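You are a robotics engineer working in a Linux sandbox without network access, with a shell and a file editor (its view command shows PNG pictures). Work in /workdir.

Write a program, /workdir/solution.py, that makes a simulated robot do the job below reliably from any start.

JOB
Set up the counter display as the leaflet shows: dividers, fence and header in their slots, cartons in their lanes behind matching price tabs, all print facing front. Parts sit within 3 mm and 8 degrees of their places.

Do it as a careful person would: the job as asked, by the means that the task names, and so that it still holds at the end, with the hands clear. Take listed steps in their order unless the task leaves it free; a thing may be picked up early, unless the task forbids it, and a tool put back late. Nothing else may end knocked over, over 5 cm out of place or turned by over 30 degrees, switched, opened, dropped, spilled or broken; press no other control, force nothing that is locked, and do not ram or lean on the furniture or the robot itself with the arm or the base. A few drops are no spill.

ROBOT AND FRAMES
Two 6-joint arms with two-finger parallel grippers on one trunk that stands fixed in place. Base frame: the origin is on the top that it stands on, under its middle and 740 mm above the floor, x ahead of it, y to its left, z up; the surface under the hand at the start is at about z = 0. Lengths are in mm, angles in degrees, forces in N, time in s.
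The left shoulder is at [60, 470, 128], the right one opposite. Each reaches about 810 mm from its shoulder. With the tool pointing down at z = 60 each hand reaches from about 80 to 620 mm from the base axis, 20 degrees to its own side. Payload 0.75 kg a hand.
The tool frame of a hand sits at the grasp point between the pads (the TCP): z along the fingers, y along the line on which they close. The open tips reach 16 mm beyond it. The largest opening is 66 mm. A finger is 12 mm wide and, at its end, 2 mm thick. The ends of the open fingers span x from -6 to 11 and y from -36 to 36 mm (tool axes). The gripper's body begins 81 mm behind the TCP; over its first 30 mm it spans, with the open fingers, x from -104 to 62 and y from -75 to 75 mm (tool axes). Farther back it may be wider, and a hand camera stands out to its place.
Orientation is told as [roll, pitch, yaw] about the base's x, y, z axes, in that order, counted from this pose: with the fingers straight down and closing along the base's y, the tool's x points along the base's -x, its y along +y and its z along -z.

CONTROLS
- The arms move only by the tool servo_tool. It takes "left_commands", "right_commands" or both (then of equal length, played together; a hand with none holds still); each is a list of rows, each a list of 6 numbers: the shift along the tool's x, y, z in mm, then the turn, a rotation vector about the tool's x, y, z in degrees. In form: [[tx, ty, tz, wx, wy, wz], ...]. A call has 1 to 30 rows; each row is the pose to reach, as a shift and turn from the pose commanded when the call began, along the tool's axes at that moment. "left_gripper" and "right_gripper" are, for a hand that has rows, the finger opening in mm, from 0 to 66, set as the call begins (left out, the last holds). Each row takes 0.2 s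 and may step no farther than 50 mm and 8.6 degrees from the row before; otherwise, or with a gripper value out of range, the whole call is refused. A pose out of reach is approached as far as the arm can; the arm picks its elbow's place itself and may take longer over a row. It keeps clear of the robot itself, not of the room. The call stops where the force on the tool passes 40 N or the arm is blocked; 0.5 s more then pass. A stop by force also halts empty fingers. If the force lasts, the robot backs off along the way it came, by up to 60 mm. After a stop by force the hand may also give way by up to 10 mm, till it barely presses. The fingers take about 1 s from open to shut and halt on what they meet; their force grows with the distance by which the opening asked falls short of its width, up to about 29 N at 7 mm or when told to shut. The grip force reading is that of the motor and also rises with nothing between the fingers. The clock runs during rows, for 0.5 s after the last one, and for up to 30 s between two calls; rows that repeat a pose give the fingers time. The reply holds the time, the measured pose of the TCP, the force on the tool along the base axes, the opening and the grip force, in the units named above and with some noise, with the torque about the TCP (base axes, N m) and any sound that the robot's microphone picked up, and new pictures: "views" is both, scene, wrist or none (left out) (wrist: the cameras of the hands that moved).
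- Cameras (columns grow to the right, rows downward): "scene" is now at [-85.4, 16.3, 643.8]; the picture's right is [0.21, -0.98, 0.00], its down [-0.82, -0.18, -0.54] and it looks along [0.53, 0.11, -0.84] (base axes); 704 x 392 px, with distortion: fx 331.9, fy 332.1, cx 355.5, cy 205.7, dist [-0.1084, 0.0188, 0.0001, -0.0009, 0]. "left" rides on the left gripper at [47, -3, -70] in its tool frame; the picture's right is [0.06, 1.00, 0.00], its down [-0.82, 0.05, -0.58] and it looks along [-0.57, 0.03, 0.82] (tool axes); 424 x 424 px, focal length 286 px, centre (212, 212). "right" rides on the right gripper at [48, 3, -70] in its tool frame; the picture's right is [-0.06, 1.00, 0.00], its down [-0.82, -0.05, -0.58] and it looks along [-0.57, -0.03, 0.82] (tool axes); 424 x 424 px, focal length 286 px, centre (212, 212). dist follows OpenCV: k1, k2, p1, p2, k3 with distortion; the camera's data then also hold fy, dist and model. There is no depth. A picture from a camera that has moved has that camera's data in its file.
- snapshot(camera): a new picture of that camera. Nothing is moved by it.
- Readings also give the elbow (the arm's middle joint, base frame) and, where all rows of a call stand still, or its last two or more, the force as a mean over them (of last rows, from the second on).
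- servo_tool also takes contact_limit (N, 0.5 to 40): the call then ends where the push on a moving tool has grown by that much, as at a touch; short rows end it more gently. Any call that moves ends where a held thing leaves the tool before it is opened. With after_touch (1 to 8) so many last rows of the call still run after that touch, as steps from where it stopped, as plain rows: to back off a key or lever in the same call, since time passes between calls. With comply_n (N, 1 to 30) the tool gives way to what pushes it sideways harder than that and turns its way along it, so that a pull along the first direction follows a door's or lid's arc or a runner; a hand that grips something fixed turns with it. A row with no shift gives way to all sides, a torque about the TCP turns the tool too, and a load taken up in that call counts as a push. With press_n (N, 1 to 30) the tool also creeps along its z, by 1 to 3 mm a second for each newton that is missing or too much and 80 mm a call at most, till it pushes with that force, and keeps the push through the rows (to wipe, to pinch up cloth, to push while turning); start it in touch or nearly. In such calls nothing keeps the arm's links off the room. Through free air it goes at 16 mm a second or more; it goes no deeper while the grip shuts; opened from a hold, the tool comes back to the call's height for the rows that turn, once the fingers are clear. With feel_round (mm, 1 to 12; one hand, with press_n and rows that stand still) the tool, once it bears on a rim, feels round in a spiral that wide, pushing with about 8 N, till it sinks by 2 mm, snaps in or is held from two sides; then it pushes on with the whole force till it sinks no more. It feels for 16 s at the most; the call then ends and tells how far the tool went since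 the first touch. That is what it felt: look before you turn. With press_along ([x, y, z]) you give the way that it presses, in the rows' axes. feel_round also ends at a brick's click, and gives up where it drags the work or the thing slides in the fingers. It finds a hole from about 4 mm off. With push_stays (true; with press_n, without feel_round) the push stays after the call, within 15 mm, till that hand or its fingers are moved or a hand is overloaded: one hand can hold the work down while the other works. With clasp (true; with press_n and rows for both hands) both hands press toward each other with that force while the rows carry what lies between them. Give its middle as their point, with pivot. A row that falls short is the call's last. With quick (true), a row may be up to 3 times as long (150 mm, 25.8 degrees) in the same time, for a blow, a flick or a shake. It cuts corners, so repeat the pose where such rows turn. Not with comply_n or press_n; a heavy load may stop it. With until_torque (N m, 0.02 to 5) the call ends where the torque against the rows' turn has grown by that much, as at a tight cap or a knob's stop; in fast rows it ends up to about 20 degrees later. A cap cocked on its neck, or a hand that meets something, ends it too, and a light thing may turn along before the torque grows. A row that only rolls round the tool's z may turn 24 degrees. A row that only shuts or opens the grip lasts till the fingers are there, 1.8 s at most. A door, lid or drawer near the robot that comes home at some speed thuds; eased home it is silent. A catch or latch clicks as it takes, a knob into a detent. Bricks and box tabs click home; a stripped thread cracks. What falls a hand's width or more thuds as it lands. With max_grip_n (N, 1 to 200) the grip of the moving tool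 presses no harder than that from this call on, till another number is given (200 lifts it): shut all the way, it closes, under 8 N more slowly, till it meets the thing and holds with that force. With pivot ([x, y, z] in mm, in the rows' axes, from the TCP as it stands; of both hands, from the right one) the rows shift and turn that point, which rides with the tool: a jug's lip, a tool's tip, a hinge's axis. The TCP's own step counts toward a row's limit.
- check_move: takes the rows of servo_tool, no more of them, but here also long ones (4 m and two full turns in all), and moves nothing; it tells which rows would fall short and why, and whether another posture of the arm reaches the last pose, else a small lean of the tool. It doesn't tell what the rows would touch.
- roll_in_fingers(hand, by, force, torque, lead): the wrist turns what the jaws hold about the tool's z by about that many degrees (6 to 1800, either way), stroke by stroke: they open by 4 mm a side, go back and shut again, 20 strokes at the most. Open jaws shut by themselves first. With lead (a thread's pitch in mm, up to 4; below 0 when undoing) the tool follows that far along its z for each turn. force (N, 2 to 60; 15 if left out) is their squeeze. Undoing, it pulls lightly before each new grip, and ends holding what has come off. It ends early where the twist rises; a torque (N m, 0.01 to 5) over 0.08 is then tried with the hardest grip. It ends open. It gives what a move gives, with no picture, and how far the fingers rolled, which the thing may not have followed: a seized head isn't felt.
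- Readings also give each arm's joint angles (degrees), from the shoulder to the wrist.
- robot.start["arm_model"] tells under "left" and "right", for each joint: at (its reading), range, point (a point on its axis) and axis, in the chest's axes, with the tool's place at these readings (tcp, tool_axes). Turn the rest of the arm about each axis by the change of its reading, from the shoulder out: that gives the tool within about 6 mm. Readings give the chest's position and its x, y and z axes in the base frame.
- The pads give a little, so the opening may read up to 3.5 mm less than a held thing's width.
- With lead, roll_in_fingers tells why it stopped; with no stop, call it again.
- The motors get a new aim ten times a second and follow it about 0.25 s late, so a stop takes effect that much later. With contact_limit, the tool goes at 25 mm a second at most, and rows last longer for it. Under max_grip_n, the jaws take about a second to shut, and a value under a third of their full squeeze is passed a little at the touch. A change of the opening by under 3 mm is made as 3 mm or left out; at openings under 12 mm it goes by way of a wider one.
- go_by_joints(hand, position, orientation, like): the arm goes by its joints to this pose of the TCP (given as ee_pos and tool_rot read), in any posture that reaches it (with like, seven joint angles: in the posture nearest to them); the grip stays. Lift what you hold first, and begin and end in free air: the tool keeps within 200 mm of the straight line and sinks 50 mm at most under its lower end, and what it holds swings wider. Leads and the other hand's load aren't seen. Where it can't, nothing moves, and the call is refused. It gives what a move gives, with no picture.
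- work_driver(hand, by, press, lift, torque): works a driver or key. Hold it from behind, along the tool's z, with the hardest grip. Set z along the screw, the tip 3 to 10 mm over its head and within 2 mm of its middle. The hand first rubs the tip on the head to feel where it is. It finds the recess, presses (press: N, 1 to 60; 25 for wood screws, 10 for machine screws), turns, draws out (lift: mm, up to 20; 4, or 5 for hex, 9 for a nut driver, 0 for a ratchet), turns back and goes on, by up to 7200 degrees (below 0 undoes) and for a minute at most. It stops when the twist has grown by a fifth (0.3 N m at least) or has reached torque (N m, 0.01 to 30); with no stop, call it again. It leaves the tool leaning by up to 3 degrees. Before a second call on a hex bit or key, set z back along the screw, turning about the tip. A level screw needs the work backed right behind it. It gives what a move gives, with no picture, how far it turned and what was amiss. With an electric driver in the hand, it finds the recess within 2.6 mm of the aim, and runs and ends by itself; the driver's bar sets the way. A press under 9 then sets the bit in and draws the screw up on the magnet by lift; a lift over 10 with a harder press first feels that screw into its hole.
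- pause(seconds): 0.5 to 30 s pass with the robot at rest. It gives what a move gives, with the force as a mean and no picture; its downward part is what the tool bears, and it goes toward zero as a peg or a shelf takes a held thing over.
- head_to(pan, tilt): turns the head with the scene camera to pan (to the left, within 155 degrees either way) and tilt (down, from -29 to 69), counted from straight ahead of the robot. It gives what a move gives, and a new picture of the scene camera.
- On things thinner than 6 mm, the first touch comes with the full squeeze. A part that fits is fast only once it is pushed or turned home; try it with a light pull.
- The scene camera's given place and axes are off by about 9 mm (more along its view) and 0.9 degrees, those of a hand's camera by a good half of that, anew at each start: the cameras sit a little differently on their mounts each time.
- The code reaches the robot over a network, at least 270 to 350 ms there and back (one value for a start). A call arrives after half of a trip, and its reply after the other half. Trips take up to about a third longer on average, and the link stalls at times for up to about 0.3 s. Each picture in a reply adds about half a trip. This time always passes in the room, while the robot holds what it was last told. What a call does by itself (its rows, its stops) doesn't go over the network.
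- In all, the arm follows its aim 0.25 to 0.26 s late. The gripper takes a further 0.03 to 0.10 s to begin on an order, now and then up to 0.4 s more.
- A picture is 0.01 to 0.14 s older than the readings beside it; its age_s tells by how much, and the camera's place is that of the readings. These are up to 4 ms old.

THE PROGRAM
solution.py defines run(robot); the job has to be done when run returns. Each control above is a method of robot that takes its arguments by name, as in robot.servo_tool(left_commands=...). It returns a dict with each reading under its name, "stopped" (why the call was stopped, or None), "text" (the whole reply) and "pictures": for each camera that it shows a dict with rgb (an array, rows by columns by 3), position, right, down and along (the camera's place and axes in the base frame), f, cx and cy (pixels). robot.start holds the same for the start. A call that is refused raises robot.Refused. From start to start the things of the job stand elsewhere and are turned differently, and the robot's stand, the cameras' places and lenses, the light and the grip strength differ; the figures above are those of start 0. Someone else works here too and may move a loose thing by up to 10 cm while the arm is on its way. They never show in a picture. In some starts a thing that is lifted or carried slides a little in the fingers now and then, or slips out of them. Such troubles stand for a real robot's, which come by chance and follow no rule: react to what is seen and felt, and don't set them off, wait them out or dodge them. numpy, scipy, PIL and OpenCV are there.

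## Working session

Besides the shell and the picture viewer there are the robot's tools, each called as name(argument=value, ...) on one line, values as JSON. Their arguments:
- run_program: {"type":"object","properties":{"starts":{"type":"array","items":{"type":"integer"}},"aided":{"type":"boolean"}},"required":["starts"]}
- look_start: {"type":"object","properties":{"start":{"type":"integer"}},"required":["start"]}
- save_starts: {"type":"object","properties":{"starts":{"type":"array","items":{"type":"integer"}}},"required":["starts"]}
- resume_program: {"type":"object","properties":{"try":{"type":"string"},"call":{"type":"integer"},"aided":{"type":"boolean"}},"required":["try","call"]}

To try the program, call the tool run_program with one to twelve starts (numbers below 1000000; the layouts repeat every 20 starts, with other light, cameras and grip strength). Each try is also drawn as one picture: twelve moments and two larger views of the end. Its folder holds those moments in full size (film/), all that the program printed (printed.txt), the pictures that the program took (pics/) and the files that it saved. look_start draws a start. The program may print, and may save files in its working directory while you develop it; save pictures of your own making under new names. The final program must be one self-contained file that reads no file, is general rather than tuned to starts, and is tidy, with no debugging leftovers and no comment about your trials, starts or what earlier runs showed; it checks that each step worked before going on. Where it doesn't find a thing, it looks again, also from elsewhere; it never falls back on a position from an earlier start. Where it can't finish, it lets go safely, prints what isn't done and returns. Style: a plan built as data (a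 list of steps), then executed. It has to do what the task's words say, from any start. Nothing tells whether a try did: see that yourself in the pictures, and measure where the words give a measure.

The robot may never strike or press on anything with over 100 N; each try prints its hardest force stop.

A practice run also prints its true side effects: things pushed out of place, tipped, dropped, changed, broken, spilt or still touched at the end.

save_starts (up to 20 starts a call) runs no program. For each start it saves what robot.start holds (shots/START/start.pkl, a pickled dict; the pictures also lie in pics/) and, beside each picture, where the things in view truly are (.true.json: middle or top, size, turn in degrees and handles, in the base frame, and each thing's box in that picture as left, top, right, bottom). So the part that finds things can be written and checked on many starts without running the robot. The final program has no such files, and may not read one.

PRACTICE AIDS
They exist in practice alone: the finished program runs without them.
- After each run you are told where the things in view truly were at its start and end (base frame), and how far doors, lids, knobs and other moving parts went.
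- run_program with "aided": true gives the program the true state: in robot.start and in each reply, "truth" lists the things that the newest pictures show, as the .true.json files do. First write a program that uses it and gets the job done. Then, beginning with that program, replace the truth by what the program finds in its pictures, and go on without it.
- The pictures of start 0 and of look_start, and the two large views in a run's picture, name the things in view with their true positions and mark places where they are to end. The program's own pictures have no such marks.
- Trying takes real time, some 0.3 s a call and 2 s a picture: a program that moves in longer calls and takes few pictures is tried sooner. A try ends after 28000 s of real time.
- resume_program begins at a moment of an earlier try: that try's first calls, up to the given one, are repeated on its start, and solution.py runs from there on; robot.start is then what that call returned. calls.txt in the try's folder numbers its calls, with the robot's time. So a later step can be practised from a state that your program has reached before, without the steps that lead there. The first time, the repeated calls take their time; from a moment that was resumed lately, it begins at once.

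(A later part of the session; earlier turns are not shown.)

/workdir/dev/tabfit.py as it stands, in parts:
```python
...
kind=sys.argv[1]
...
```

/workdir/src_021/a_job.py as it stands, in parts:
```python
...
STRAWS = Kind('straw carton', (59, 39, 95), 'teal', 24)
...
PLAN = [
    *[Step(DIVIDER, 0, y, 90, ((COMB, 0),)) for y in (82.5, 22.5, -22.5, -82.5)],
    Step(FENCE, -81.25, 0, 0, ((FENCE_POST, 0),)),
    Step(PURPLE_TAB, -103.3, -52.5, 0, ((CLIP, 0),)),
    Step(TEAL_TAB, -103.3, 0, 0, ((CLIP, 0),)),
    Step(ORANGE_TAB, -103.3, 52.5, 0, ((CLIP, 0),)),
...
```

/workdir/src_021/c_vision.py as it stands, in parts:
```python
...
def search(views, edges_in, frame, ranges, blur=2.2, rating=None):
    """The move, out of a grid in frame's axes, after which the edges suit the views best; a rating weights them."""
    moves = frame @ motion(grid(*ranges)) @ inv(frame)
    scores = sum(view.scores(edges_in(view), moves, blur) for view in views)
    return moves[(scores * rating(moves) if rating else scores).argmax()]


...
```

run_program(starts=[332,352,372,320,321,322,325,326,329,333,337,339])

```text
start 332: the program ran to its end; ended at 1612 s after 720 calls; force stops 0; side effects: none; picture: runs/021_start332/film.png
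truly, at the start (base frame, mm): lane divider middle [370.0, -265.0, 30.0], turned 0.0 degrees; lane divider middle [370.0, -320.0, 30.0], turned 0.0 degrees; lane divider middle [370.0, -375.0, 30.0], turned 0.0 degrees; lane divider middle [370.0, -430.0, 30.0], turned 0.0 degrees; front fence middle [245.0, -350.0, 30.0], turned -90.0 degrees; header panel middle [494.0, -380.0, 82.0], turned -90.0 degrees; orange price tab middle [240.0, 245.0, 28.0], turned -90.0 degrees; peg carton middle [318.0, 259.0, 41.0], turned 95.0 degrees; peg carton middle [307.0, 176.0, 41.0], turned 10.0 degrees; peg carton middle [312.0, 74.0, 41.0], turned -89.0 degrees; teal price tab middle [240.0, 160.0, 28.0], turned -90.0 degrees; straw carton middle [472.0, 250.0, 60.0], turned -92.0 degrees; straw carton middle [472.0, 162.0, 60.0], turned -89.0 degrees; purple price tab middle [240.0, 75.0, 28.0], turned -90.0 degrees; tea light carton middle [390.0, 250.0, 41.0], turned -89.0 degrees; tea light carton middle [390.0, 162.0, 41.0], turned -87.0 degrees
truly, at the end (base frame, mm): lane divider middle [345.0, -13.0, 36.0], turned 0.0 degrees; lane divider middle [346.0, -72.0, 36.0], turned 0.0 degrees; lane divider middle [345.0, -117.0, 36.0], turned 0.0 degrees; lane divider middle [345.0, -177.0, 36.0], turned 0.0 degrees; front fence middle [264.0, -94.0, 36.0], turned -90.0 degrees; header panel middle [426.0, -95.0, 88.0], turned -90.0 degrees; orange price tab middle [242.0, -43.0, 34.0], turned -90.0 degrees; peg carton middle [345.0, -43.0, 47.0], turned -90.0 degrees; peg carton middle [304.0, -42.0, 47.0], turned -90.0 degrees; peg carton middle [386.0, -41.0, 47.0], turned -90.0 degrees; teal price tab middle [242.0, -95.0, 34.0], turned -90.0 degrees; straw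 carton middle [315.0, -95.0, 66.0], turned -89.0 degrees; straw carton middle [376.0, -94.0, 66.0], turned -89.0 degrees; purple price tab middle [242.0, -147.0, 34.0], turned -90.0 degrees; tea light carton middle [346.0, -147.0, 47.0], turned -90.0 degrees; tea light carton middle [304.0, -148.0, 47.0], turned -90.0 degrees
the purple tab is not where it was; trying again
cpu 160 real 1618

start 352: the program ran to its end; ended at 1697 s after 799 calls; force stops 0; side effects: none; picture: runs/021_start352/film.png
truly, at the start (base frame, mm): lane divider middle [370.0, -265.0, 30.0], turned 0.0 degrees; lane divider middle [370.0, -320.0, 30.0], turned 0.0 degrees; lane divider middle [370.0, -375.0, 30.0], turned 0.0 degrees; lane divider middle [370.0, -430.0, 30.0], turned 0.0 degrees; front fence middle [245.0, -350.0, 30.0], turned -90.0 degrees; header panel middle [493.0, -380.0, 82.0], turned -90.0 degrees; orange price tab middle [240.0, 245.0, 28.0], turned -90.0 degrees; peg carton middle [318.0, 259.0, 41.0], turned 95.0 degrees; peg carton middle [307.0, 176.0, 41.0], turned 10.0 degrees; peg carton middle [312.0, 74.0, 41.0], turned -89.0 degrees; teal price tab middle [240.0, 160.0, 28.0], turned -90.0 degrees; straw carton middle [472.0, 250.0, 60.0], turned -92.0 degrees; straw carton middle [472.0, 162.0, 60.0], turned -89.0 degrees; purple price tab middle [240.0, 75.0, 28.0], turned -90.0 degrees; tea light carton middle [390.0, 250.0, 41.0], turned -89.0 degrees; tea light carton middle [390.0, 162.0, 41.0], turned -87.0 degrees
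truly, at the end (base frame, mm): lane divider middle [345.0, -12.0, 36.0], turned 0.0 degrees; lane divider middle [346.0, -72.0, 36.0], turned 0.0 degrees; lane divider middle [346.0, -117.0, 36.0], turned 0.0 degrees; lane divider middle [346.0, -178.0, 36.0], turned 0.0 degrees; front fence middle [265.0, -95.0, 36.0], turned -90.0 degrees; header panel middle [426.0, -94.0, 88.0], turned -90.0 degrees; orange price tab middle [242.0, -43.0, 34.0], turned -90.0 degrees; peg carton middle [344.0, -42.0, 47.0], turned -90.0 degrees; peg carton middle [304.0, -41.0, 47.0], turned -90.0 degrees; peg carton middle [386.0, -42.0, 47.0], turned -90.0 degrees; teal price tab middle [242.0, -94.0, 34.0], turned -90.0 degrees; straw carton middle [314.0, -95.0, 66.0], turned -90.0 degrees; straw carton middle [376.0, -95.0, 66.0], turned -90.0 degrees; purple price tab middle [243.0, -148.0, 34.0], turned -90.0 degrees; tea light carton middle [345.0, -147.0, 47.0], turned -90.0 degrees; tea light carton middle [304.0, -148.0, 47.0], turned -90.0 degrees
the header is off its place; trying again
cpu 165 real 1826

start 372: the program ran to its end; ended at 1591 s after 722 calls; force stops 0; side effects: none; picture: runs/021_start372/film.png
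truly, at the start (base frame, mm): lane divider middle [370.0, -265.0, 30.0], turned 0.0 degrees; lane divider middle [370.0, -320.0, 30.0], turned 0.0 degrees; lane divider middle [370.0, -375.0, 30.0], turned 0.0 degrees; lane divider middle [370.0, -430.0, 30.0], turned 0.0 degrees; front fence middle [245.0, -350.0, 30.0], turned -90.0 degrees; header panel middle [494.0, -380.0, 82.0], turned -90.0 degrees; orange price tab middle [240.0, 245.0, 28.0], turned -90.0 degrees; peg carton middle [318.0, 259.0, 41.0], turned 95.0 degrees; peg carton middle [307.0, 176.0, 41.0], turned 10.0 degrees; peg carton middle [312.0, 74.0, 41.0], turned -89.0 degrees; teal price tab middle [240.0, 160.0, 28.0], turned -90.0 degrees; straw carton middle [472.0, 250.0, 60.0], turned -92.0 degrees; straw carton middle [472.0, 162.0, 60.0], turned -89.0 degrees; purple price tab middle [240.0, 75.0, 28.0], turned -90.0 degrees; tea light carton middle [390.0, 250.0, 41.0], turned -89.0 degrees; tea light carton middle [390.0, 162.0, 41.0], turned -87.0 degrees
truly, at the end (base frame, mm): lane divider middle [345.0, -12.0, 36.0], turned 0.0 degrees; lane divider middle [346.0, -72.0, 36.0], turned 0.0 degrees; lane divider middle [346.0, -117.0, 36.0], turned 0.0 degrees; lane divider middle [346.0, -177.0, 36.0], turned 0.0 degrees; front fence middle [264.0, -94.0, 36.0], turned -90.0 degrees; header panel middle [426.0, -94.0, 88.0], turned -90.0 degrees; orange price tab middle [241.0, -43.0, 34.0], turned -90.0 degrees; peg carton middle [344.0, -42.0, 47.0], turned -90.0 degrees; peg carton middle [304.0, -42.0, 47.0], turned -90.0 degrees; peg carton middle [385.0, -42.0, 47.0], turned -90.0 degrees; teal price tab middle [242.0, -95.0, 34.0], turned -90.0 degrees; straw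 carton middle [314.0, -96.0, 66.0], turned -90.0 degrees; straw carton middle [376.0, -95.0, 66.0], turned -90.0 degrees; purple price tab middle [242.0, -147.0, 34.0], turned -90.0 degrees; tea light carton middle [345.0, -147.0, 47.0], turned -90.0 degrees; tea light carton middle [304.0, -148.0, 47.0], turned -90.0 degrees
the purple tab is not where it was; trying again
cpu 162 real 1652

start 320: the program ran to its end; ended at 1343 s after 621 calls; force stops 0; side effects: none; picture: runs/021_start320/film.png
truly, at the start (base frame, mm): lane divider middle [320.0, -165.0, 30.0], turned 0.0 degrees; lane divider middle [320.0, -220.0, 30.0], turned 0.0 degrees; lane divider middle [320.0, -275.0, 30.0], turned 0.0 degrees; lane divider middle [320.0, -330.0, 30.0], turned 0.0 degrees; front fence middle [195.0, -250.0, 30.0], turned -90.0 degrees; header panel middle [441.0, -280.0, 82.0], turned -90.0 degrees; orange price tab middle [190.0, 345.0, 28.0], turned -90.0 degrees; peg carton middle [262.0, 350.0, 41.0], turned -87.0 degrees; peg carton middle [262.0, 262.0, 41.0], turned -92.0 degrees; peg carton middle [262.0, 174.0, 41.0], turned -89.0 degrees; teal price tab middle [190.0, 260.0, 28.0], turned -90.0 degrees; straw carton middle [422.0, 350.0, 60.0], turned -92.0 degrees; straw carton middle [422.0, 262.0, 60.0], turned -89.0 degrees; purple price tab middle [190.0, 175.0, 28.0], turned -90.0 degrees; tea light carton middle [340.0, 350.0, 41.0], turned -89.0 degrees; tea light carton middle [340.0, 262.0, 41.0], turned -87.0 degrees
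truly, at the end (base frame, mm): lane divider middle [294.0, 87.0, 36.0], turned 0.0 degrees; lane divider middle [293.0, 27.0, 36.0], turned 0.0 degrees; lane divider middle [293.0, -18.0, 36.0], turned 0.0 degrees; lane divider middle [293.0, -78.0, 36.0], turned 0.0 degrees; front fence middle [212.0, 5.0, 36.0], turned -90.0 degrees; header panel middle [376.0, 4.0, 88.0], turned -90.0 degrees; orange price tab middle [190.0, 57.0, 34.0], turned -90.0 degrees; peg carton middle [293.0, 57.0, 47.0], turned -90.0 degrees; peg carton middle [252.0, 58.0, 47.0], turned -90.0 degrees; peg carton middle [333.0, 57.0, 47.0], turned -90.0 degrees; teal price tab middle [189.0, 4.0, 34.0], turned -90.0 degrees; straw carton middle [262.0, 5.0, 66.0], turned -90.0 degrees; straw carton middle [324.0, 5.0, 66.0], turned -90.0 degrees; purple price tab middle [190.0, -48.0, 34.0], turned -90.0 degrees; tea light carton middle [292.0, -48.0, 47.0], turned -90.0 degrees; tea light carton middle [252.0, -48.0, 47.0], turned -90.0 degrees
cpu 132 real 1456

start 321: the program ran to its end; ended at 1477 s after 710 calls; force stops 0; side effects: none; picture: runs/021_start321/film.png
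truly, at the start (base frame, mm): lane divider middle [370.0, -215.0, 30.0], turned 0.0 degrees; lane divider middle [370.0, -270.0, 30.0], turned 0.0 degrees; lane divider middle [370.0, -325.0, 30.0], turned 0.0 degrees; lane divider middle [370.0, -380.0, 30.0], turned 0.0 degrees; front fence middle [245.0, -300.0, 30.0], turned -90.0 degrees; header panel middle [491.0, -330.0, 82.0], turned -90.0 degrees; orange price tab middle [240.0, 295.0, 28.0], turned -90.0 degrees; peg carton middle [312.0, 300.0, 41.0], turned -87.0 degrees; peg carton middle [312.0, 212.0, 41.0], turned -92.0 degrees; peg carton middle [312.0, 124.0, 41.0], turned -89.0 degrees; teal price tab middle [240.0, 210.0, 28.0], turned -90.0 degrees; straw carton middle [472.0, 300.0, 60.0], turned -92.0 degrees; straw carton middle [472.0, 212.0, 60.0], turned -89.0 degrees; purple price tab middle [240.0, 125.0, 28.0], turned -90.0 degrees; tea light carton middle [390.0, 300.0, 41.0], turned -89.0 degrees; tea light carton middle [390.0, 212.0, 41.0], turned -87.0 degrees
truly, at the end (base frame, mm): lane divider middle [346.0, 38.0, 36.0], turned 0.0 degrees; lane divider middle [346.0, -22.0, 36.0], turned 0.0 degrees; lane divider middle [346.0, -67.0, 36.0], turned 0.0 degrees; lane divider middle [346.0, -128.0, 36.0], turned 0.0 degrees; front fence middle [264.0, -45.0, 36.0], turned -90.0 degrees; header panel middle [428.0, -45.0, 88.0], turned -90.0 degrees; orange price tab middle [242.0, 7.0, 34.0], turned -90.0 degrees; peg carton middle [343.0, 8.0, 47.0], turned -90.0 degrees; peg carton middle [304.0, 10.0, 47.0], turned -90.0 degrees; peg carton middle [386.0, 7.0, 47.0], turned -90.0 degrees; teal price tab middle [242.0, -45.0, 34.0], turned -90.0 degrees; straw carton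 middle [314.0, -45.0, 66.0], turned -90.0 degrees; straw carton middle [376.0, -43.0, 66.0], turned -90.0 degrees; purple price tab middle [242.0, -97.0, 34.0], turned -90.0 degrees; tea light carton middle [346.0, -98.0, 47.0], turned -90.0 degrees; tea light carton middle [304.0, -97.0, 47.0], turned -90.0 degrees
cpu 153 real 1616

start 322: the program ran to its end; ended at 1625 s after 724 calls; force stops 0; side effects: none; picture: runs/021_start322/film.png
truly, at the start (base frame, mm): lane divider middle [370.0, -215.0, 30.0], turned 0.0 degrees; lane divider middle [370.0, -270.0, 30.0], turned 0.0 degrees; lane divider middle [370.0, -325.0, 30.0], turned 0.0 degrees; lane divider middle [370.0, -380.0, 30.0], turned 0.0 degrees; front fence middle [245.0, -300.0, 30.0], turned -90.0 degrees; header panel middle [491.0, -330.0, 82.0], turned -90.0 degrees; orange price tab middle [240.0, 295.0, 28.0], turned -90.0 degrees; peg carton middle [312.0, 300.0, 41.0], turned -87.0 degrees; peg carton middle [312.0, 212.0, 41.0], turned -92.0 degrees; peg carton middle [312.0, 124.0, 41.0], turned -89.0 degrees; teal price tab middle [240.0, 210.0, 28.0], turned -90.0 degrees; straw carton middle [472.0, 300.0, 60.0], turned -92.0 degrees; straw carton middle [472.0, 212.0, 60.0], turned -89.0 degrees; purple price tab middle [240.0, 125.0, 28.0], turned -90.0 degrees; tea light carton middle [390.0, 300.0, 41.0], turned -89.0 degrees; tea light carton middle [390.0, 212.0, 41.0], turned -87.0 degrees
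truly, at the end (base frame, mm): lane divider middle [346.0, 38.0, 36.0], turned 0.0 degrees; lane divider middle [345.0, -22.0, 36.0], turned 0.0 degrees; lane divider middle [346.0, -67.0, 36.0], turned 0.0 degrees; lane divider middle [345.0, -127.0, 36.0], turned 0.0 degrees; front fence middle [264.0, -45.0, 36.0], turned -90.0 degrees; header panel middle [428.0, -44.0, 88.0], turned -90.0 degrees; orange price tab middle [242.0, 7.0, 34.0], turned -90.0 degrees; peg carton middle [344.0, 9.0, 47.0], turned -90.0 degrees; peg carton middle [304.0, 9.0, 47.0], turned -90.0 degrees; peg carton middle [385.0, 9.0, 47.0], turned -90.0 degrees; teal price tab middle [242.0, -45.0, 34.0], turned -90.0 degrees; straw carton middle [315.0, -43.0, 66.0], turned -90.0 degrees; straw carton middle [376.0, -46.0, 66.0], turned -90.0 degrees; purple price tab middle [243.0, -98.0, 34.0], turned -90.0 degrees; tea light carton middle [345.0, -97.0, 47.0], turned -90.0 degrees; tea light carton middle [304.0, -97.0, 47.0], turned -90.0 degrees
cpu 165 real 1805

start 325: the program ran to its end; ended at 1540 s after 702 calls; force stops 0; side effects: none; picture: runs/021_start325/film.png
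truly, at the start (base frame, mm): lane divider middle [370.0, -215.0, 30.0], turned 0.0 degrees; lane divider middle [370.0, -270.0, 30.0], turned 0.0 degrees; lane divider middle [370.0, -325.0, 30.0], turned 0.0 degrees; lane divider middle [370.0, -380.0, 30.0], turned 0.0 degrees; front fence middle [245.0, -300.0, 30.0], turned -90.0 degrees; header panel middle [491.0, -330.0, 82.0], turned -90.0 degrees; orange price tab middle [240.0, 295.0, 28.0], turned -90.0 degrees; peg carton middle [312.0, 300.0, 41.0], turned -87.0 degrees; peg carton middle [312.0, 212.0, 41.0], turned -92.0 degrees; peg carton middle [301.0, 126.0, 41.0], turned 29.0 degrees; teal price tab middle [240.0, 210.0, 28.0], turned -90.0 degrees; straw carton middle [472.0, 300.0, 60.0], turned -92.0 degrees; straw carton middle [472.0, 212.0, 60.0], turned -89.0 degrees; purple price tab middle [240.0, 125.0, 28.0], turned -90.0 degrees; tea light carton middle [390.0, 300.0, 41.0], turned -89.0 degrees; tea light carton middle [390.0, 212.0, 41.0], turned -87.0 degrees
truly, at the end (base frame, mm): lane divider middle [344.0, 38.0, 36.0], turned 0.0 degrees; lane divider middle [344.0, -22.0, 36.0], turned 0.0 degrees; lane divider middle [344.0, -67.0, 36.0], turned 0.0 degrees; lane divider middle [344.0, -128.0, 36.0], turned 0.0 degrees; front fence middle [263.0, -44.0, 36.0], turned -90.0 degrees; header panel middle [427.0, -45.0, 88.0], turned -90.0 degrees; orange price tab middle [240.0, 7.0, 34.0], turned -90.0 degrees; peg carton middle [343.0, 8.0, 47.0], turned -90.0 degrees; peg carton middle [302.0, 8.0, 47.0], turned -90.0 degrees; peg carton middle [385.0, 7.0, 47.0], turned -90.0 degrees; teal price tab middle [241.0, -45.0, 34.0], turned -90.0 degrees; straw carton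 middle [313.0, -44.0, 66.0], turned -91.0 degrees; straw carton middle [374.0, -43.0, 66.0], turned -90.0 degrees; purple price tab middle [241.0, -98.0, 34.0], turned -90.0 degrees; tea light carton middle [344.0, -98.0, 47.0], turned -90.0 degrees; tea light carton middle [303.0, -98.0, 47.0], turned -90.0 degrees
cpu 153 real 1697

start 326: the program ran to its end; ended at 1489 s after 690 calls; force stops 0; side effects: none; picture: runs/021_start326/film.png
truly, at the start (base frame, mm): lane divider middle [370.0, -215.0, 30.0], turned 0.0 degrees; lane divider middle [370.0, -270.0, 30.0], turned 0.0 degrees; lane divider middle [370.0, -325.0, 30.0], turned 0.0 degrees; lane divider middle [370.0, -380.0, 30.0], turned 0.0 degrees; front fence middle [245.0, -300.0, 30.0], turned -90.0 degrees; header panel middle [491.0, -330.0, 82.0], turned -90.0 degrees; orange price tab middle [240.0, 295.0, 28.0], turned -90.0 degrees; peg carton middle [312.0, 300.0, 41.0], turned -87.0 degrees; peg carton middle [312.0, 212.0, 41.0], turned -92.0 degrees; peg carton middle [312.0, 124.0, 41.0], turned -89.0 degrees; teal price tab middle [240.0, 210.0, 28.0], turned -90.0 degrees; straw carton middle [472.0, 300.0, 60.0], turned -92.0 degrees; straw carton middle [472.0, 212.0, 60.0], turned -89.0 degrees; purple price tab middle [240.0, 125.0, 28.0], turned -90.0 degrees; tea light carton middle [390.0, 300.0, 41.0], turned -89.0 degrees; tea light carton middle [390.0, 212.0, 41.0], turned -87.0 degrees
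truly, at the end (base frame, mm): lane divider middle [343.0, 37.0, 36.0], turned 0.0 degrees; lane divider middle [344.0, -23.0, 36.0], turned 0.0 degrees; lane divider middle [344.0, -68.0, 36.0], turned 0.0 degrees; lane divider middle [343.0, -128.0, 36.0], turned 0.0 degrees; front fence middle [263.0, -45.0, 36.0], turned -90.0 degrees; header panel middle [426.0, -45.0, 88.0], turned -90.0 degrees; orange price tab middle [241.0, 8.0, 34.0], turned -90.0 degrees; peg carton middle [343.0, 7.0, 47.0], turned -90.0 degrees; peg carton middle [303.0, 7.0, 47.0], turned -90.0 degrees; peg carton middle [384.0, 7.0, 47.0], turned -90.0 degrees; teal price tab middle [240.0, -45.0, 34.0], turned -90.0 degrees; straw carton middle [313.0, -46.0, 66.0], turned -90.0 degrees; straw carton middle [375.0, -45.0, 66.0], turned -90.0 degrees; purple price tab middle [241.0, -98.0, 34.0], turned -90.0 degrees; tea light carton middle [343.0, -98.0, 47.0], turned -90.0 degrees; tea light carton middle [302.0, -98.0, 47.0], turned -90.0 degrees
the tea light carton slipped out of the fingers; trying again
cpu 155 real 1578

start 329: the program ran to its end; ended at 1412 s after 632 calls; force stops 0; side effects: none; picture: runs/021_start329/film.png
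truly, at the start (base frame, mm): lane divider middle [320.0, -165.0, 30.0], turned 0.0 degrees; lane divider middle [320.0, -220.0, 30.0], turned 0.0 degrees; lane divider middle [320.0, -275.0, 30.0], turned 0.0 degrees; lane divider middle [320.0, -330.0, 30.0], turned 0.0 degrees; front fence middle [195.0, -250.0, 30.0], turned -90.0 degrees; header panel middle [441.0, -280.0, 82.0], turned -90.0 degrees; orange price tab middle [190.0, 345.0, 28.0], turned -90.0 degrees; peg carton middle [262.0, 350.0, 41.0], turned -87.0 degrees; peg carton middle [262.0, 262.0, 41.0], turned -92.0 degrees; peg carton middle [262.0, 174.0, 41.0], turned -89.0 degrees; teal price tab middle [190.0, 260.0, 28.0], turned -90.0 degrees; straw carton middle [422.0, 350.0, 60.0], turned -92.0 degrees; straw carton middle [422.0, 262.0, 60.0], turned -89.0 degrees; purple price tab middle [190.0, 175.0, 28.0], turned -90.0 degrees; tea light carton middle [340.0, 350.0, 41.0], turned -89.0 degrees; tea light carton middle [345.0, 254.0, 41.0], turned -73.0 degrees
truly, at the end (base frame, mm): lane divider middle [294.0, 87.0, 36.0], turned 0.0 degrees; lane divider middle [294.0, 27.0, 36.0], turned 0.0 degrees; lane divider middle [294.0, -18.0, 36.0], turned 0.0 degrees; lane divider middle [294.0, -78.0, 36.0], turned 0.0 degrees; front fence middle [213.0, 5.0, 36.0], turned -90.0 degrees; header panel middle [375.0, 5.0, 88.0], turned -90.0 degrees; orange price tab middle [191.0, 57.0, 34.0], turned -90.0 degrees; peg carton middle [293.0, 57.0, 47.0], turned -90.0 degrees; peg carton middle [252.0, 57.0, 47.0], turned -90.0 degrees; peg carton middle [334.0, 58.0, 47.0], turned -90.0 degrees; teal price tab middle [191.0, 5.0, 34.0], turned -90.0 degrees; straw carton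 middle [264.0, 5.0, 66.0], turned -90.0 degrees; straw carton middle [325.0, 5.0, 66.0], turned -90.0 degrees; purple price tab middle [191.0, -47.0, 34.0], turned -90.0 degrees; tea light carton middle [293.0, -48.0, 47.0], turned -90.0 degrees; tea light carton middle [253.0, -47.0, 47.0], turned -90.0 degrees
the tea light carton is not where it was; trying again
the peg carton slipped out of the fingers; trying again
cpu 140 real 1494

start 333: the program ran to its end; ended at 1413 s after 669 calls; force stops 0; side effects: none; picture: runs/021_start333/film.png
truly, at the start (base frame, mm): lane divider middle [370.0, -165.0, 30.0], turned 0.0 degrees; lane divider middle [370.0, -220.0, 30.0], turned 0.0 degrees; lane divider middle [370.0, -275.0, 30.0], turned 0.0 degrees; lane divider middle [370.0, -330.0, 30.0], turned 0.0 degrees; front fence middle [245.0, -250.0, 30.0], turned -90.0 degrees; header panel middle [494.0, -280.0, 82.0], turned -90.0 degrees; orange price tab middle [240.0, 345.0, 28.0], turned -90.0 degrees; peg carton middle [312.0, 350.0, 41.0], turned -87.0 degrees; peg carton middle [312.0, 262.0, 41.0], turned -92.0 degrees; peg carton middle [312.0, 174.0, 41.0], turned -89.0 degrees; teal price tab middle [240.0, 260.0, 28.0], turned -90.0 degrees; straw carton middle [472.0, 350.0, 60.0], turned -92.0 degrees; straw carton middle [472.0, 262.0, 60.0], turned -89.0 degrees; purple price tab middle [240.0, 175.0, 28.0], turned -90.0 degrees; tea light carton middle [382.0, 365.0, 41.0], turned 93.0 degrees; tea light carton middle [390.0, 262.0, 41.0], turned -87.0 degrees
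truly, at the end (base frame, mm): lane divider middle [345.0, 87.0, 36.0], turned 0.0 degrees; lane divider middle [345.0, 28.0, 36.0], turned 0.0 degrees; lane divider middle [345.0, -17.0, 36.0], turned 0.0 degrees; lane divider middle [346.0, -78.0, 36.0], turned 0.0 degrees; front fence middle [264.0, 4.0, 36.0], turned -90.0 degrees; header panel middle [427.0, 5.0, 88.0], turned -90.0 degrees; orange price tab middle [242.0, 57.0, 34.0], turned -90.0 degrees; peg carton middle [345.0, 58.0, 47.0], turned -90.0 degrees; peg carton middle [304.0, 58.0, 47.0], turned -90.0 degrees; peg carton middle [386.0, 58.0, 47.0], turned -90.0 degrees; teal price tab middle [241.0, 4.0, 34.0], turned -90.0 degrees; straw carton middle [317.0, 4.0, 66.0], turned -90.0 degrees; straw carton middle [376.0, 6.0, 66.0], turned -90.0 degrees; purple price tab middle [242.0, -48.0, 34.0], turned -90.0 degrees; tea light carton middle [344.0, -48.0, 47.0], turned -90.0 degrees; tea light carton middle [304.0, -48.0, 47.0], turned -90.0 degrees
the straw carton is off its place; trying again
cpu 141 real 1485

start 337: the program ran to its end; ended at 1528 s after 680 calls; force stops 0; side effects: none; picture: runs/021_start337/film.png
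truly, at the start (base frame, mm): lane divider middle [370.0, -165.0, 30.0], turned 0.0 degrees; lane divider middle [370.0, -220.0, 30.0], turned 0.0 degrees; lane divider middle [370.0, -275.0, 30.0], turned 0.0 degrees; lane divider middle [370.0, -330.0, 30.0], turned 0.0 degrees; front fence middle [245.0, -250.0, 30.0], turned -90.0 degrees; header panel middle [491.0, -280.0, 82.0], turned -90.0 degrees; orange price tab middle [240.0, 345.0, 28.0], turned -90.0 degrees; peg carton middle [312.0, 350.0, 41.0], turned -87.0 degrees; peg carton middle [312.0, 262.0, 41.0], turned -92.0 degrees; peg carton middle [312.0, 174.0, 41.0], turned -89.0 degrees; teal price tab middle [240.0, 260.0, 28.0], turned -90.0 degrees; straw carton middle [472.0, 350.0, 60.0], turned -92.0 degrees; straw carton middle [472.0, 262.0, 60.0], turned -89.0 degrees; purple price tab middle [240.0, 175.0, 28.0], turned -90.0 degrees; tea light carton middle [390.0, 350.0, 41.0], turned -89.0 degrees; tea light carton middle [390.0, 262.0, 41.0], turned -87.0 degrees
truly, at the end (base frame, mm): lane divider middle [343.0, 87.0, 36.0], turned 0.0 degrees; lane divider middle [344.0, 27.0, 36.0], turned 0.0 degrees; lane divider middle [344.0, -18.0, 36.0], turned 0.0 degrees; lane divider middle [344.0, -78.0, 36.0], turned 0.0 degrees; front fence middle [262.0, 5.0, 36.0], turned -90.0 degrees; header panel middle [426.0, 5.0, 88.0], turned -90.0 degrees; orange price tab middle [241.0, 57.0, 34.0], turned -90.0 degrees; peg carton middle [344.0, 58.0, 47.0], turned -90.0 degrees; peg carton middle [303.0, 58.0, 47.0], turned -90.0 degrees; peg carton middle [385.0, 58.0, 47.0], turned -90.0 degrees; teal price tab middle [240.0, 5.0, 34.0], turned -90.0 degrees; straw carton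 middle [313.0, 3.0, 66.0], turned -90.0 degrees; straw carton middle [374.0, 5.0, 66.0], turned -90.0 degrees; purple price tab middle [241.0, -47.0, 34.0], turned -90.0 degrees; tea light carton middle [343.0, -47.0, 47.0], turned -90.0 degrees; tea light carton middle [302.0, -48.0, 47.0], turned -90.0 degrees
the purple tab is not where it was; trying again
cpu 144 real 1581

start 339: the program ran to its end; ended at 1561 s after 688 calls; force stops 0; side effects: none; picture: runs/021_start339/film.png
truly, at the start (base frame, mm): lane divider middle [370.0, -215.0, 30.0], turned 0.0 degrees; lane divider middle [370.0, -270.0, 30.0], turned 0.0 degrees; lane divider middle [370.0, -325.0, 30.0], turned 0.0 degrees; lane divider middle [370.0, -380.0, 30.0], turned 0.0 degrees; front fence middle [245.0, -300.0, 30.0], turned -90.0 degrees; header panel middle [491.0, -330.0, 82.0], turned -90.0 degrees; orange price tab middle [240.0, 295.0, 28.0], turned -90.0 degrees; peg carton middle [312.0, 300.0, 41.0], turned -87.0 degrees; peg carton middle [312.0, 212.0, 41.0], turned -92.0 degrees; peg carton middle [312.0, 124.0, 41.0], turned -89.0 degrees; teal price tab middle [240.0, 210.0, 28.0], turned -90.0 degrees; straw carton middle [472.0, 300.0, 60.0], turned -92.0 degrees; straw carton middle [472.0, 212.0, 60.0], turned -89.0 degrees; purple price tab middle [240.0, 125.0, 28.0], turned -90.0 degrees; tea light carton middle [390.0, 300.0, 41.0], turned -89.0 degrees; tea light carton middle [390.0, 212.0, 41.0], turned -87.0 degrees
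truly, at the end (base frame, mm): lane divider middle [343.0, 37.0, 36.0], turned 0.0 degrees; lane divider middle [344.0, -23.0, 36.0], turned 0.0 degrees; lane divider middle [344.0, -67.0, 36.0], turned 0.0 degrees; lane divider middle [344.0, -128.0, 36.0], turned 0.0 degrees; front fence middle [262.0, -45.0, 36.0], turned -90.0 degrees; header panel middle [426.0, -45.0, 88.0], turned -90.0 degrees; orange price tab middle [241.0, 7.0, 34.0], turned -90.0 degrees; peg carton middle [343.0, 8.0, 47.0], turned -90.0 degrees; peg carton middle [303.0, 8.0, 47.0], turned -90.0 degrees; peg carton middle [384.0, 8.0, 47.0], turned -90.0 degrees; teal price tab middle [240.0, -45.0, 34.0], turned -90.0 degrees; straw carton middle [312.0, -44.0, 66.0], turned -90.0 degrees; straw carton middle [373.0, -45.0, 66.0], turned -90.0 degrees; purple price tab middle [240.0, -98.0, 34.0], turned -90.0 degrees; tea light carton middle [343.0, -97.0, 47.0], turned -90.0 degrees; tea light carton middle [302.0, -98.0, 47.0], turned -90.0 degrees
cpu 148 real 1656
```

```bash
cd /workdir/dev; ls ../runs/021_start321 ../runs/021_start321/film | head -50 | tr '\n' ' '; echo; cat ../runs/021_start321/printed.txt | cut -c1-200; for s in 321 322 333; do echo $s; ./tr 21.$s 120 | grep -E "PLACED (8|9|1[0-6])"; done
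```

```text
../runs/021_start321: calls.txt film film.png fits pics printed.txt shop109.pkl shop143.pkl shop176.pkl shop211.pkl shop244.pkl shop276.pkl shop321.pkl shop33.pkl shop341.pkl shop368.pkl shop388.pkl shop4.pkl shop422.pkl shop444.pkl shop478.pkl shop515.pkl shop545.pkl shop581.pkl shop619.pkl shop662.pkl shop67.pkl solution.py state.pkl trace.txt  ../runs/021_start321/film: 00_0s.png 01_82s.png 02_183s.png 03_286s.png 04_460s.png 05_653s.png 06_812s.png 07_1019s.png 08_1287s.png 09_1411s.png 10_1452s.png 11_1477s.png 
cpu 153 real 1616
321
[366 806s] PLACED 8 tea light carton [-0.9 -0.9 0. 0. 0.0 0.0]
[420 914s] PLACED 9 tea light carton [0.4 0.6 0. 0. 0.1 -0.0]
[476 1014s] PLACED 10 tea light carton [0.8 -0.9 0. -0.0 0.0 0.0]
[512 1092s] PLACED 11 peg carton [-0.1 -1.7 0. -0.0 -0.0 0.1]
[543 1149s] PLACED 12 peg carton [0.8 1.6 0. 0.0 0.1 0.1]
[579 1208s] PLACED 13 peg carton [-2.0 -0.7 0. 0.0 0.1 -0.0]
[616 1276s] PLACED 14 straw carton [-0.6 1.6 0. 0. 0.0 -0.0]
[659 1360s] PLACED 15 straw carton [-0.8 0.0 0. -0.0 0.0 -0.0]
[708 1464s] PLACED 16 header [1.1 -0.0 0.4 0.0 -0.0 -0.2]
322
[343 816s] PLACED 8 tea light carton [0.3 0.3 0. -0.0 0.1 0.0]
[391 911s] PLACED 9 tea light carton [0.2 0.4 0. -0.0 0.0 -0.0]
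[440 1010s] PLACED 10 tea light carton [-0.4 0.1 0. -0.0 0.0 0.1]
[467 1062s] PLACED 11 peg carton [-1.5 -0.3 0. 0.0 -0.0 0.3]
[497 1116s] PLACED 12 peg carton [0.9 -0.1 0. 0.0 0.1 -0.1]
[531 1176s] PLACED 13 peg carton [-1.4 0.0 0. 0.0 0.2 -0.4]
[565 1247s] PLACED 14 straw carton [-0.6 -0.2 0. -0.0 0.0 -0.0]
[626 1392s] PLACED 15 straw carton [-0.3 1.3 0. -0.0 0.0 0.0]
[722 1610s] PLACED 16 header [0.0 0.1 1.0 -0.0 0.7 -0.1]
333
[342 785s] PLACED 8 tea light carton [-2.1 0.7 0. 0.0 0.0 -0.1]
[373 850s] PLACED 9 tea light carton [0.5 -0.4 0. -0.0 0.0 0.2]
[427 965s] PLACED 10 tea light carton [-1.5 -0.3 0. -0. 0.0 -0.0]
[457 1016s] PLACED 11 peg carton [-0.0 -0.9 0. 0.0 0.0 -0.2]
[486 1065s] PLACED 12 peg carton [-0. 0.5 0. 0.0 0.1 -0.1]
[521 1123s] PLACED 13 peg carton [-0.7 0.6 0. -0.0 0.0 -0.0]
[591 1250s] PLACED 14 straw carton [-0.0 0.8 0. -0.0 0.0 -0.0]
[630 1322s] PLACED 15 straw carton [0.1 -0.4 0. 0.0 0.3 0.1]
[667 1400s] PLACED 16 header [0.2 -0.1 0.2 -0.0 -0.4 -0.0]
```

View /workdir/runs/021_start321/film.png

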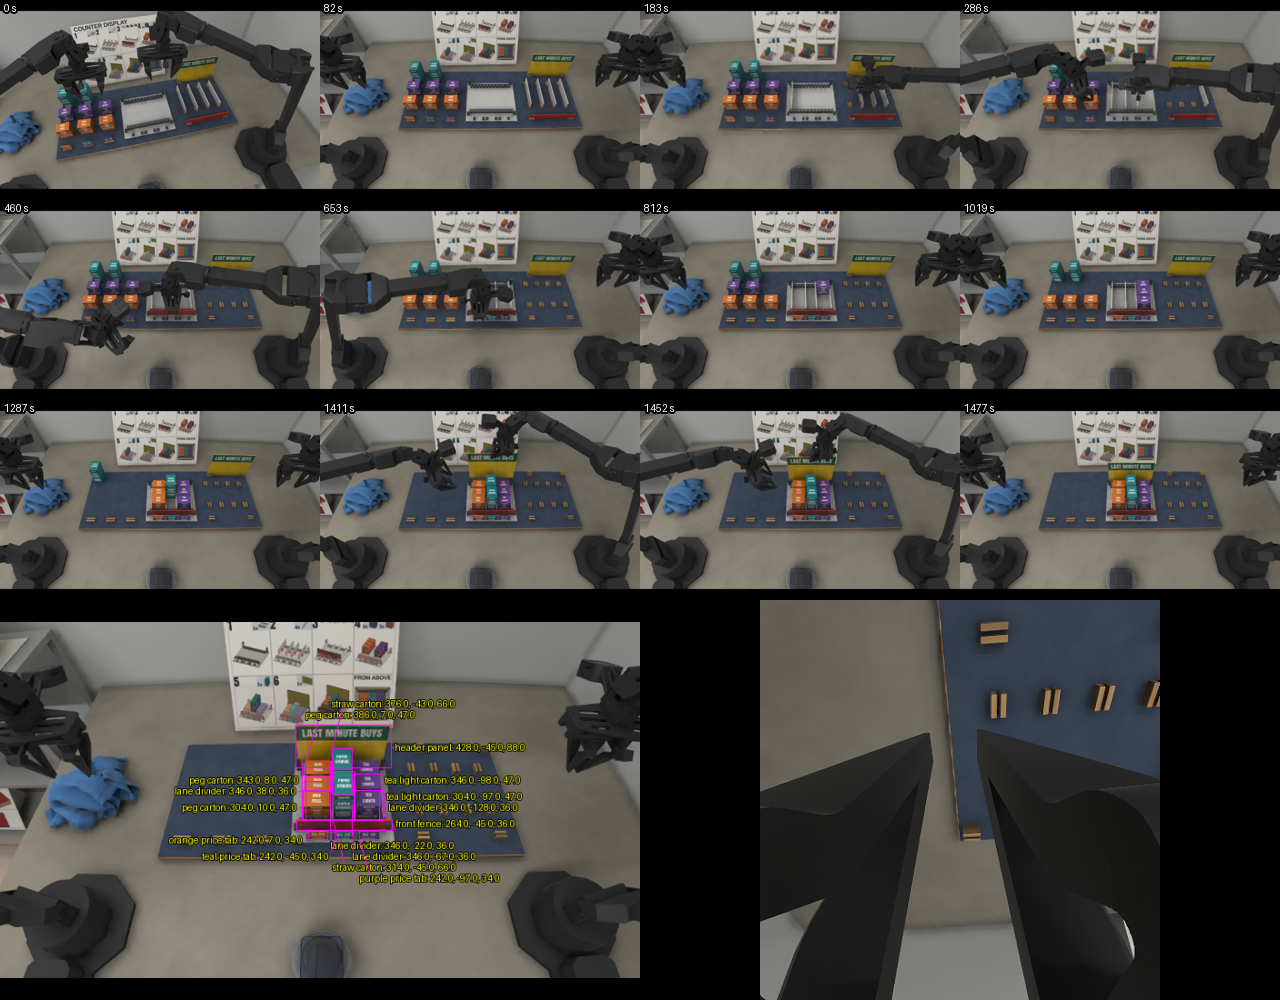

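```bash
cd /workdir/dev; cat > w5.py <<'E'
from fits import *
import re, collections
R=collections.defaultdict(list)
for d0 in sorted(sum((glob.glob('/workdir/runs/%03d_*'%int(r)) for r in sys.argv[1:]),[])):
    for l in open(d0+'/trace.txt'):
        m=re.search(r'PLACED (\d+) .*\[(.*)\]',l)
        if m: R[int(m[1])].append(np.array(m[2].split(),float))
for k in sorted(R):
    v=np.array(R[k]); st=PLAN[k]; nom=np.sign(st.x)*(30.2 if st.kind is STRAWS else 40.3 if abs(st.x)>5 else 0) if k in range(8,16) else st.x
    v[:,0]+=st.x-nom; d=norm(v[:,:3],axis=1)
    print(k,st.kind.name[:8],len(v),'mean',v.mean(0)[:3].round(1),'sd',v.std(0)[:3].round(1),'top',np.sort(d)[-4:].round(1))
E
python w5.py 19 20 21; for s in 332 372 337; do echo == $s; ./tr 21.$s 150 | grep -B3 -A4 "SETBACK" | cut -c1-150; done
```

```text
0 divider 36 mean [ 0.1  0.3 -0.1] sd [0.8 0.4 0.5] top [1.6 1.7 2.  2.9]
1 divider 36 mean [ 0.   0.2 -0.1] sd [0.7 0.4 0.2] top [1.1 1.4 1.8 2.2]
2 divider 36 mean [-0.1  0.1 -0.1] sd [0.6 0.3 0.3] top [1.2 1.5 1.6 2. ]
3 divider 36 mean [0.2 0.3 0.7] sd [0.7 0.3 0.5] top [1.6 1.8 1.8 1.8]
4 fence 36 mean [ 0.4  0.7 -0.6] sd [0.5 1.3 0.4] top [2.9 2.9 3.  3.2]
5 purple t 36 mean [0.3 0.  0.3] sd [0.5 0.4 0.3] top [1.2 1.3 1.6 2. ]
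6 teal tab 36 mean [0.1 0.1 0.5] sd [0.6 0.3 0.2] top [1.2 1.2 1.5 1.5]
7 orange t 36 mean [0.  0.  0.6] sd [0.6 0.3 0.2] top [1.2 1.2 1.3 1.3]
8 tea ligh 35 mean [0.4 0.3 0.1] sd [0.6 0.6 0.2] top [1.5 1.5 1.6 1.9]
9 tea ligh 35 mean [-0.8 -0.1  0.1] sd [0.4 0.6 0.2] top [1.5 1.7 2.2 2.5]
10 tea ligh 35 mean [-0.1  0.   0. ] sd [0.7 0.5 0.2] top [1.4 1.4 1.6 1.7]
11 peg cart 35 mean [ 0.2 -0.3  0.1] sd [0.6 0.8 0.2] top [1.5 1.6 1.9 1.9]
12 peg cart 35 mean [-0.7  0.1  0.1] sd [0.4 0.7 0.2] top [1.5 1.5 1.6 1.7]
13 peg cart 35 mean [-0.4 -0.   0.1] sd [0.6 0.6 0.1] top [1.5 1.7 1.7 1.7]
14 straw ca 35 mean [ 0.5  0.3 -0.1] sd [0.6 0.9 0.2] top [2.  2.2 2.2 2.2]
15 straw ca 34 mean [-0.2  0.2 -0.1] sd [0.5 0.8 0.2] top [1.4 1.5 1.5 2. ]
16 header 34 mean [ 1.4 -0.1  0.1] sd [1.  0.5 0.5] top [2.7 3.1 3.2 3.3]
== 332
[186 434s] LEG purple tab ('left', 'final', 33, 'yaw -90 tilt -30') cpu 53
[188 441s] #129 body locate purple tab 0.3 8 moved [-4.5 2.3 -0.0 -0. -0.2 15.7] at [-109.5 171.2 10.3 -0.0 -0.2 15.7]
[188 441s] FORGET purple tab [236.8 72.9 27.9] lose
[188 441s] SETBACK the purple tab is not where it was
[191 447s] glide right [-0.4 -1.1 -4.3 0.2 0.2 -0.0] F [-2.1 -1. -2.7]
[193 453s] #130 body tray_in tray 0.8 203 moved [0.0 -0.3 0. -0. -0. -0.1] at [342.0 -96.2 17.6 -0. -0. -0.0]
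[193 453s] FORGET peg carton [304.2 175.0 41.] survey
[193 453s] #131 body add peg carton 0.8 25 moved [0.4 -0.9 -0. 0. 0. -8.2] at [-58.4 248.4 23.4 0. 0. -78.2]
== 372
[190 442s] LEG purple tab ('left', 'final', 33, 'yaw -90 tilt -30') cpu 56
[192 449s] #129 body locate purple tab 0.3 8 moved [-4.6 1.2 -0.0 -0.0 -0.7 16.7] at [-109.2 170.1 10.3 -0.0 -0.9 16.7]
[192 449s] FORGET purple tab [231.3 61.0 27.9] lose
[192 449s] SETBACK the purple tab is not where it was
[195 456s] glide right [-1.3 -1.9 -2.3 0.1 0.7 -0.1] F [-1. 1. -2.6]
[197 461s] #130 body tray_in tray 0.8 283 moved [0.1 -0.1 0. -0. -0. -0.0] at [336.0 -108.0 17.6 -0. -0. -0.0]
[213 516s] #131 body inspect purple tab 0.9 149 moved [-3.2 -0.5 -0.3 -0.0 0.6 0.2] at [-105.1 169.3 10.0 -0.0 0.6 0.2]
[213 516s] faces [[1.0, 0.0, -0.0], [-0.0, 1.0, -0.0], [0.01, 0.0, 1.0]]
== 337
[226 548s] LEG purple tab ('left', 'final', 31, 'yaw -90 tilt -10') cpu 61
[228 556s] #141 body locate purple tab 0.3 11 moved [-5.7 13.7 -0.0 0.0 -1.5 4.0] at [-110.5 184.2 10.3 -0. -1.6 3.9]
[228 556s] FORGET purple tab [231.3 170.7 28.] lose
[228 556s] SETBACK the purple tab is not where it was
[231 562s] glide right [-0.4 -0.6 -2.2 0.5 0.4 -0.1] F [-1.9 -0.8 -2.4]
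[234 569s] #142 body tray_in tray 0.7 263 moved [0.3 -0.1 0. -0. -0. 0.0] at [336.1 -0.1 17.6 -0. -0. -0.0]
[249 618s] #143 body inspect purple tab 0.9 119 moved [-3.3 0.8 -0.4 0.1 0.9 0.1] at [-105.4 170.8 9.9 0.1 0.9 0.2]
[249 618s] faces [[1.0, 0.0, -0.0], [-0.0, 1.0, 0.0], [0.02, -0.0, 1.0]]
```

```bash
cd /workdir/dev; python hit.py 21.332:129 21.372:129 21.337:141 c=3 s=1.3 crop=550; ./tr 21.332 130 | grep -n -E "FORGET|add " | head; ./tr 21.352 150 | grep -B9 -A3 "SETBACK" | cut -c1-150
```

```text
3:[4 9s] #3 body add header 0.8 114 moved [5.9 -2.2 0. 0. 0. -2.6] at [147.8 -285.9 64.4 0. 0. 0.3]
4:[4 9s] #4 body add straw carton 0.8 31 moved [-1.1 -1.4 -0. -0. 0. -2.3] at [127.1 343.9 41.9 -0. 0. -2.3]
5:[4 9s] #5 body add straw carton 0.4 18 moved [-0.3 -1.9 -0. -0. 0. 0.8] at [126.7 255.6 41.9 -0. 0. 0.8]
6:[4 9s] #6 body add peg carton 0.9 34 moved [-0.8 -0.9 0. 0. 0. -6.8] at [-33.3 168.7 23.4 0. 0. 3.1]
7:[4 9s] #7 body add peg carton 0.7 25 moved [0.4 -1. -0. 0. 0. -7.9] at [-37.7 271.0 23.4 0. 0. -77.9]
8:[4 9s] #8 body add peg carton 0.6 24 moved [-4.4 -1.2 -0. 0. 0. -10.2] at [-26.8 353.4 23.4 0. 0. 9.7]
9:[4 9s] #9 body add tea light carton 0.7 14 moved [-0.4 -0.0 -0. 0. -0. -4.1] at [44.1 256.3 23.4 0. -0. 5.8]
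10:[4 9s] #10 body add tea light carton 0.6 14 moved [-2.1 -1.3 -0. 0. -0. -7.2] at [43.9 344.3 23.4 0. -0. 2.7]
11:[4 9s] #11 body add tea light carton 0.8 17 moved [-0.6 0.3 -0. 0. -0. -0.9] at [44.3 168.6 23.4 0. -0. -0.9]
12:[4 9s] #12 body add fence 0.9 76 moved [0.7 0.9 -0. 0. 0. -0.8] at [-101.0 -253.6 12.4 0. 0. -0.8]
[753 1598s] #433 body face_on header 1.0 12 moved [-0. 0.6 -0. -0. -0. 0.] at [86.4 -1.3 69.4 -0.0 -0.2 0.0]
[755 1605s] glide right [-0.4 0.5 -3.6 -0.1 0.3 0.2] F [-1.7 -1.6 -2.4]
[756 1605s] #434 cam sight 0.7 272 [-0. 0.0 0.0 0.0 -0.0 0.0]
[756 1605s] #435 body tray_in tray 0.7 362 moved [0.0 0.0 0. 0. -0. 0.0] at [348.7 -101.1 17.6 0. -0. 0.3]
[757 1605s] #436 cam sight 0.5 75 [1.5 0.2 -1.6 0.1 0.0 -0.1]
[757 1605s] #437 body fit_thin header 0.9 278 moved [3.4 -1.7 -0.8 0.3 0.5 0.1] at [85.7 -1.7 69.1 0.3 0.5 0.1]
[758 1605s] #438 cam face_on 0.7 68 [0.7 0.8 -0. -0. 0. 0.2]
[758 1605s] #439 body face_on header 1.0 48 moved [-0. -0.1 -0. 0. -0. -0.] at [85.7 -1.8 69.1 0.3 0.5 0.1]
[758 1605s] #440 body check header 0.9 159 moved [0. 0. 0. 0. -0. -0.] at [85.7 -1.8 69.1 0.3 0.5 0.1]
[758 1605s] SETBACK the header is off its place
[761 1614s] glide right [-0.4 0.1 -1.7 -0.2 -0.0 -0.1] F [-4.5 -3.5 -2.4]
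[764 1623s] #441 body tray_in tray 0.8 114 moved [-0.7 -0.8 0. -0. -0. -0.4] at [348.0 -101.9 17.6 -0. -0. -0.1]
[764 1623s] LEG header ('right', 'final', 6, 'yaw 90 tilt -20') cpu 160
```

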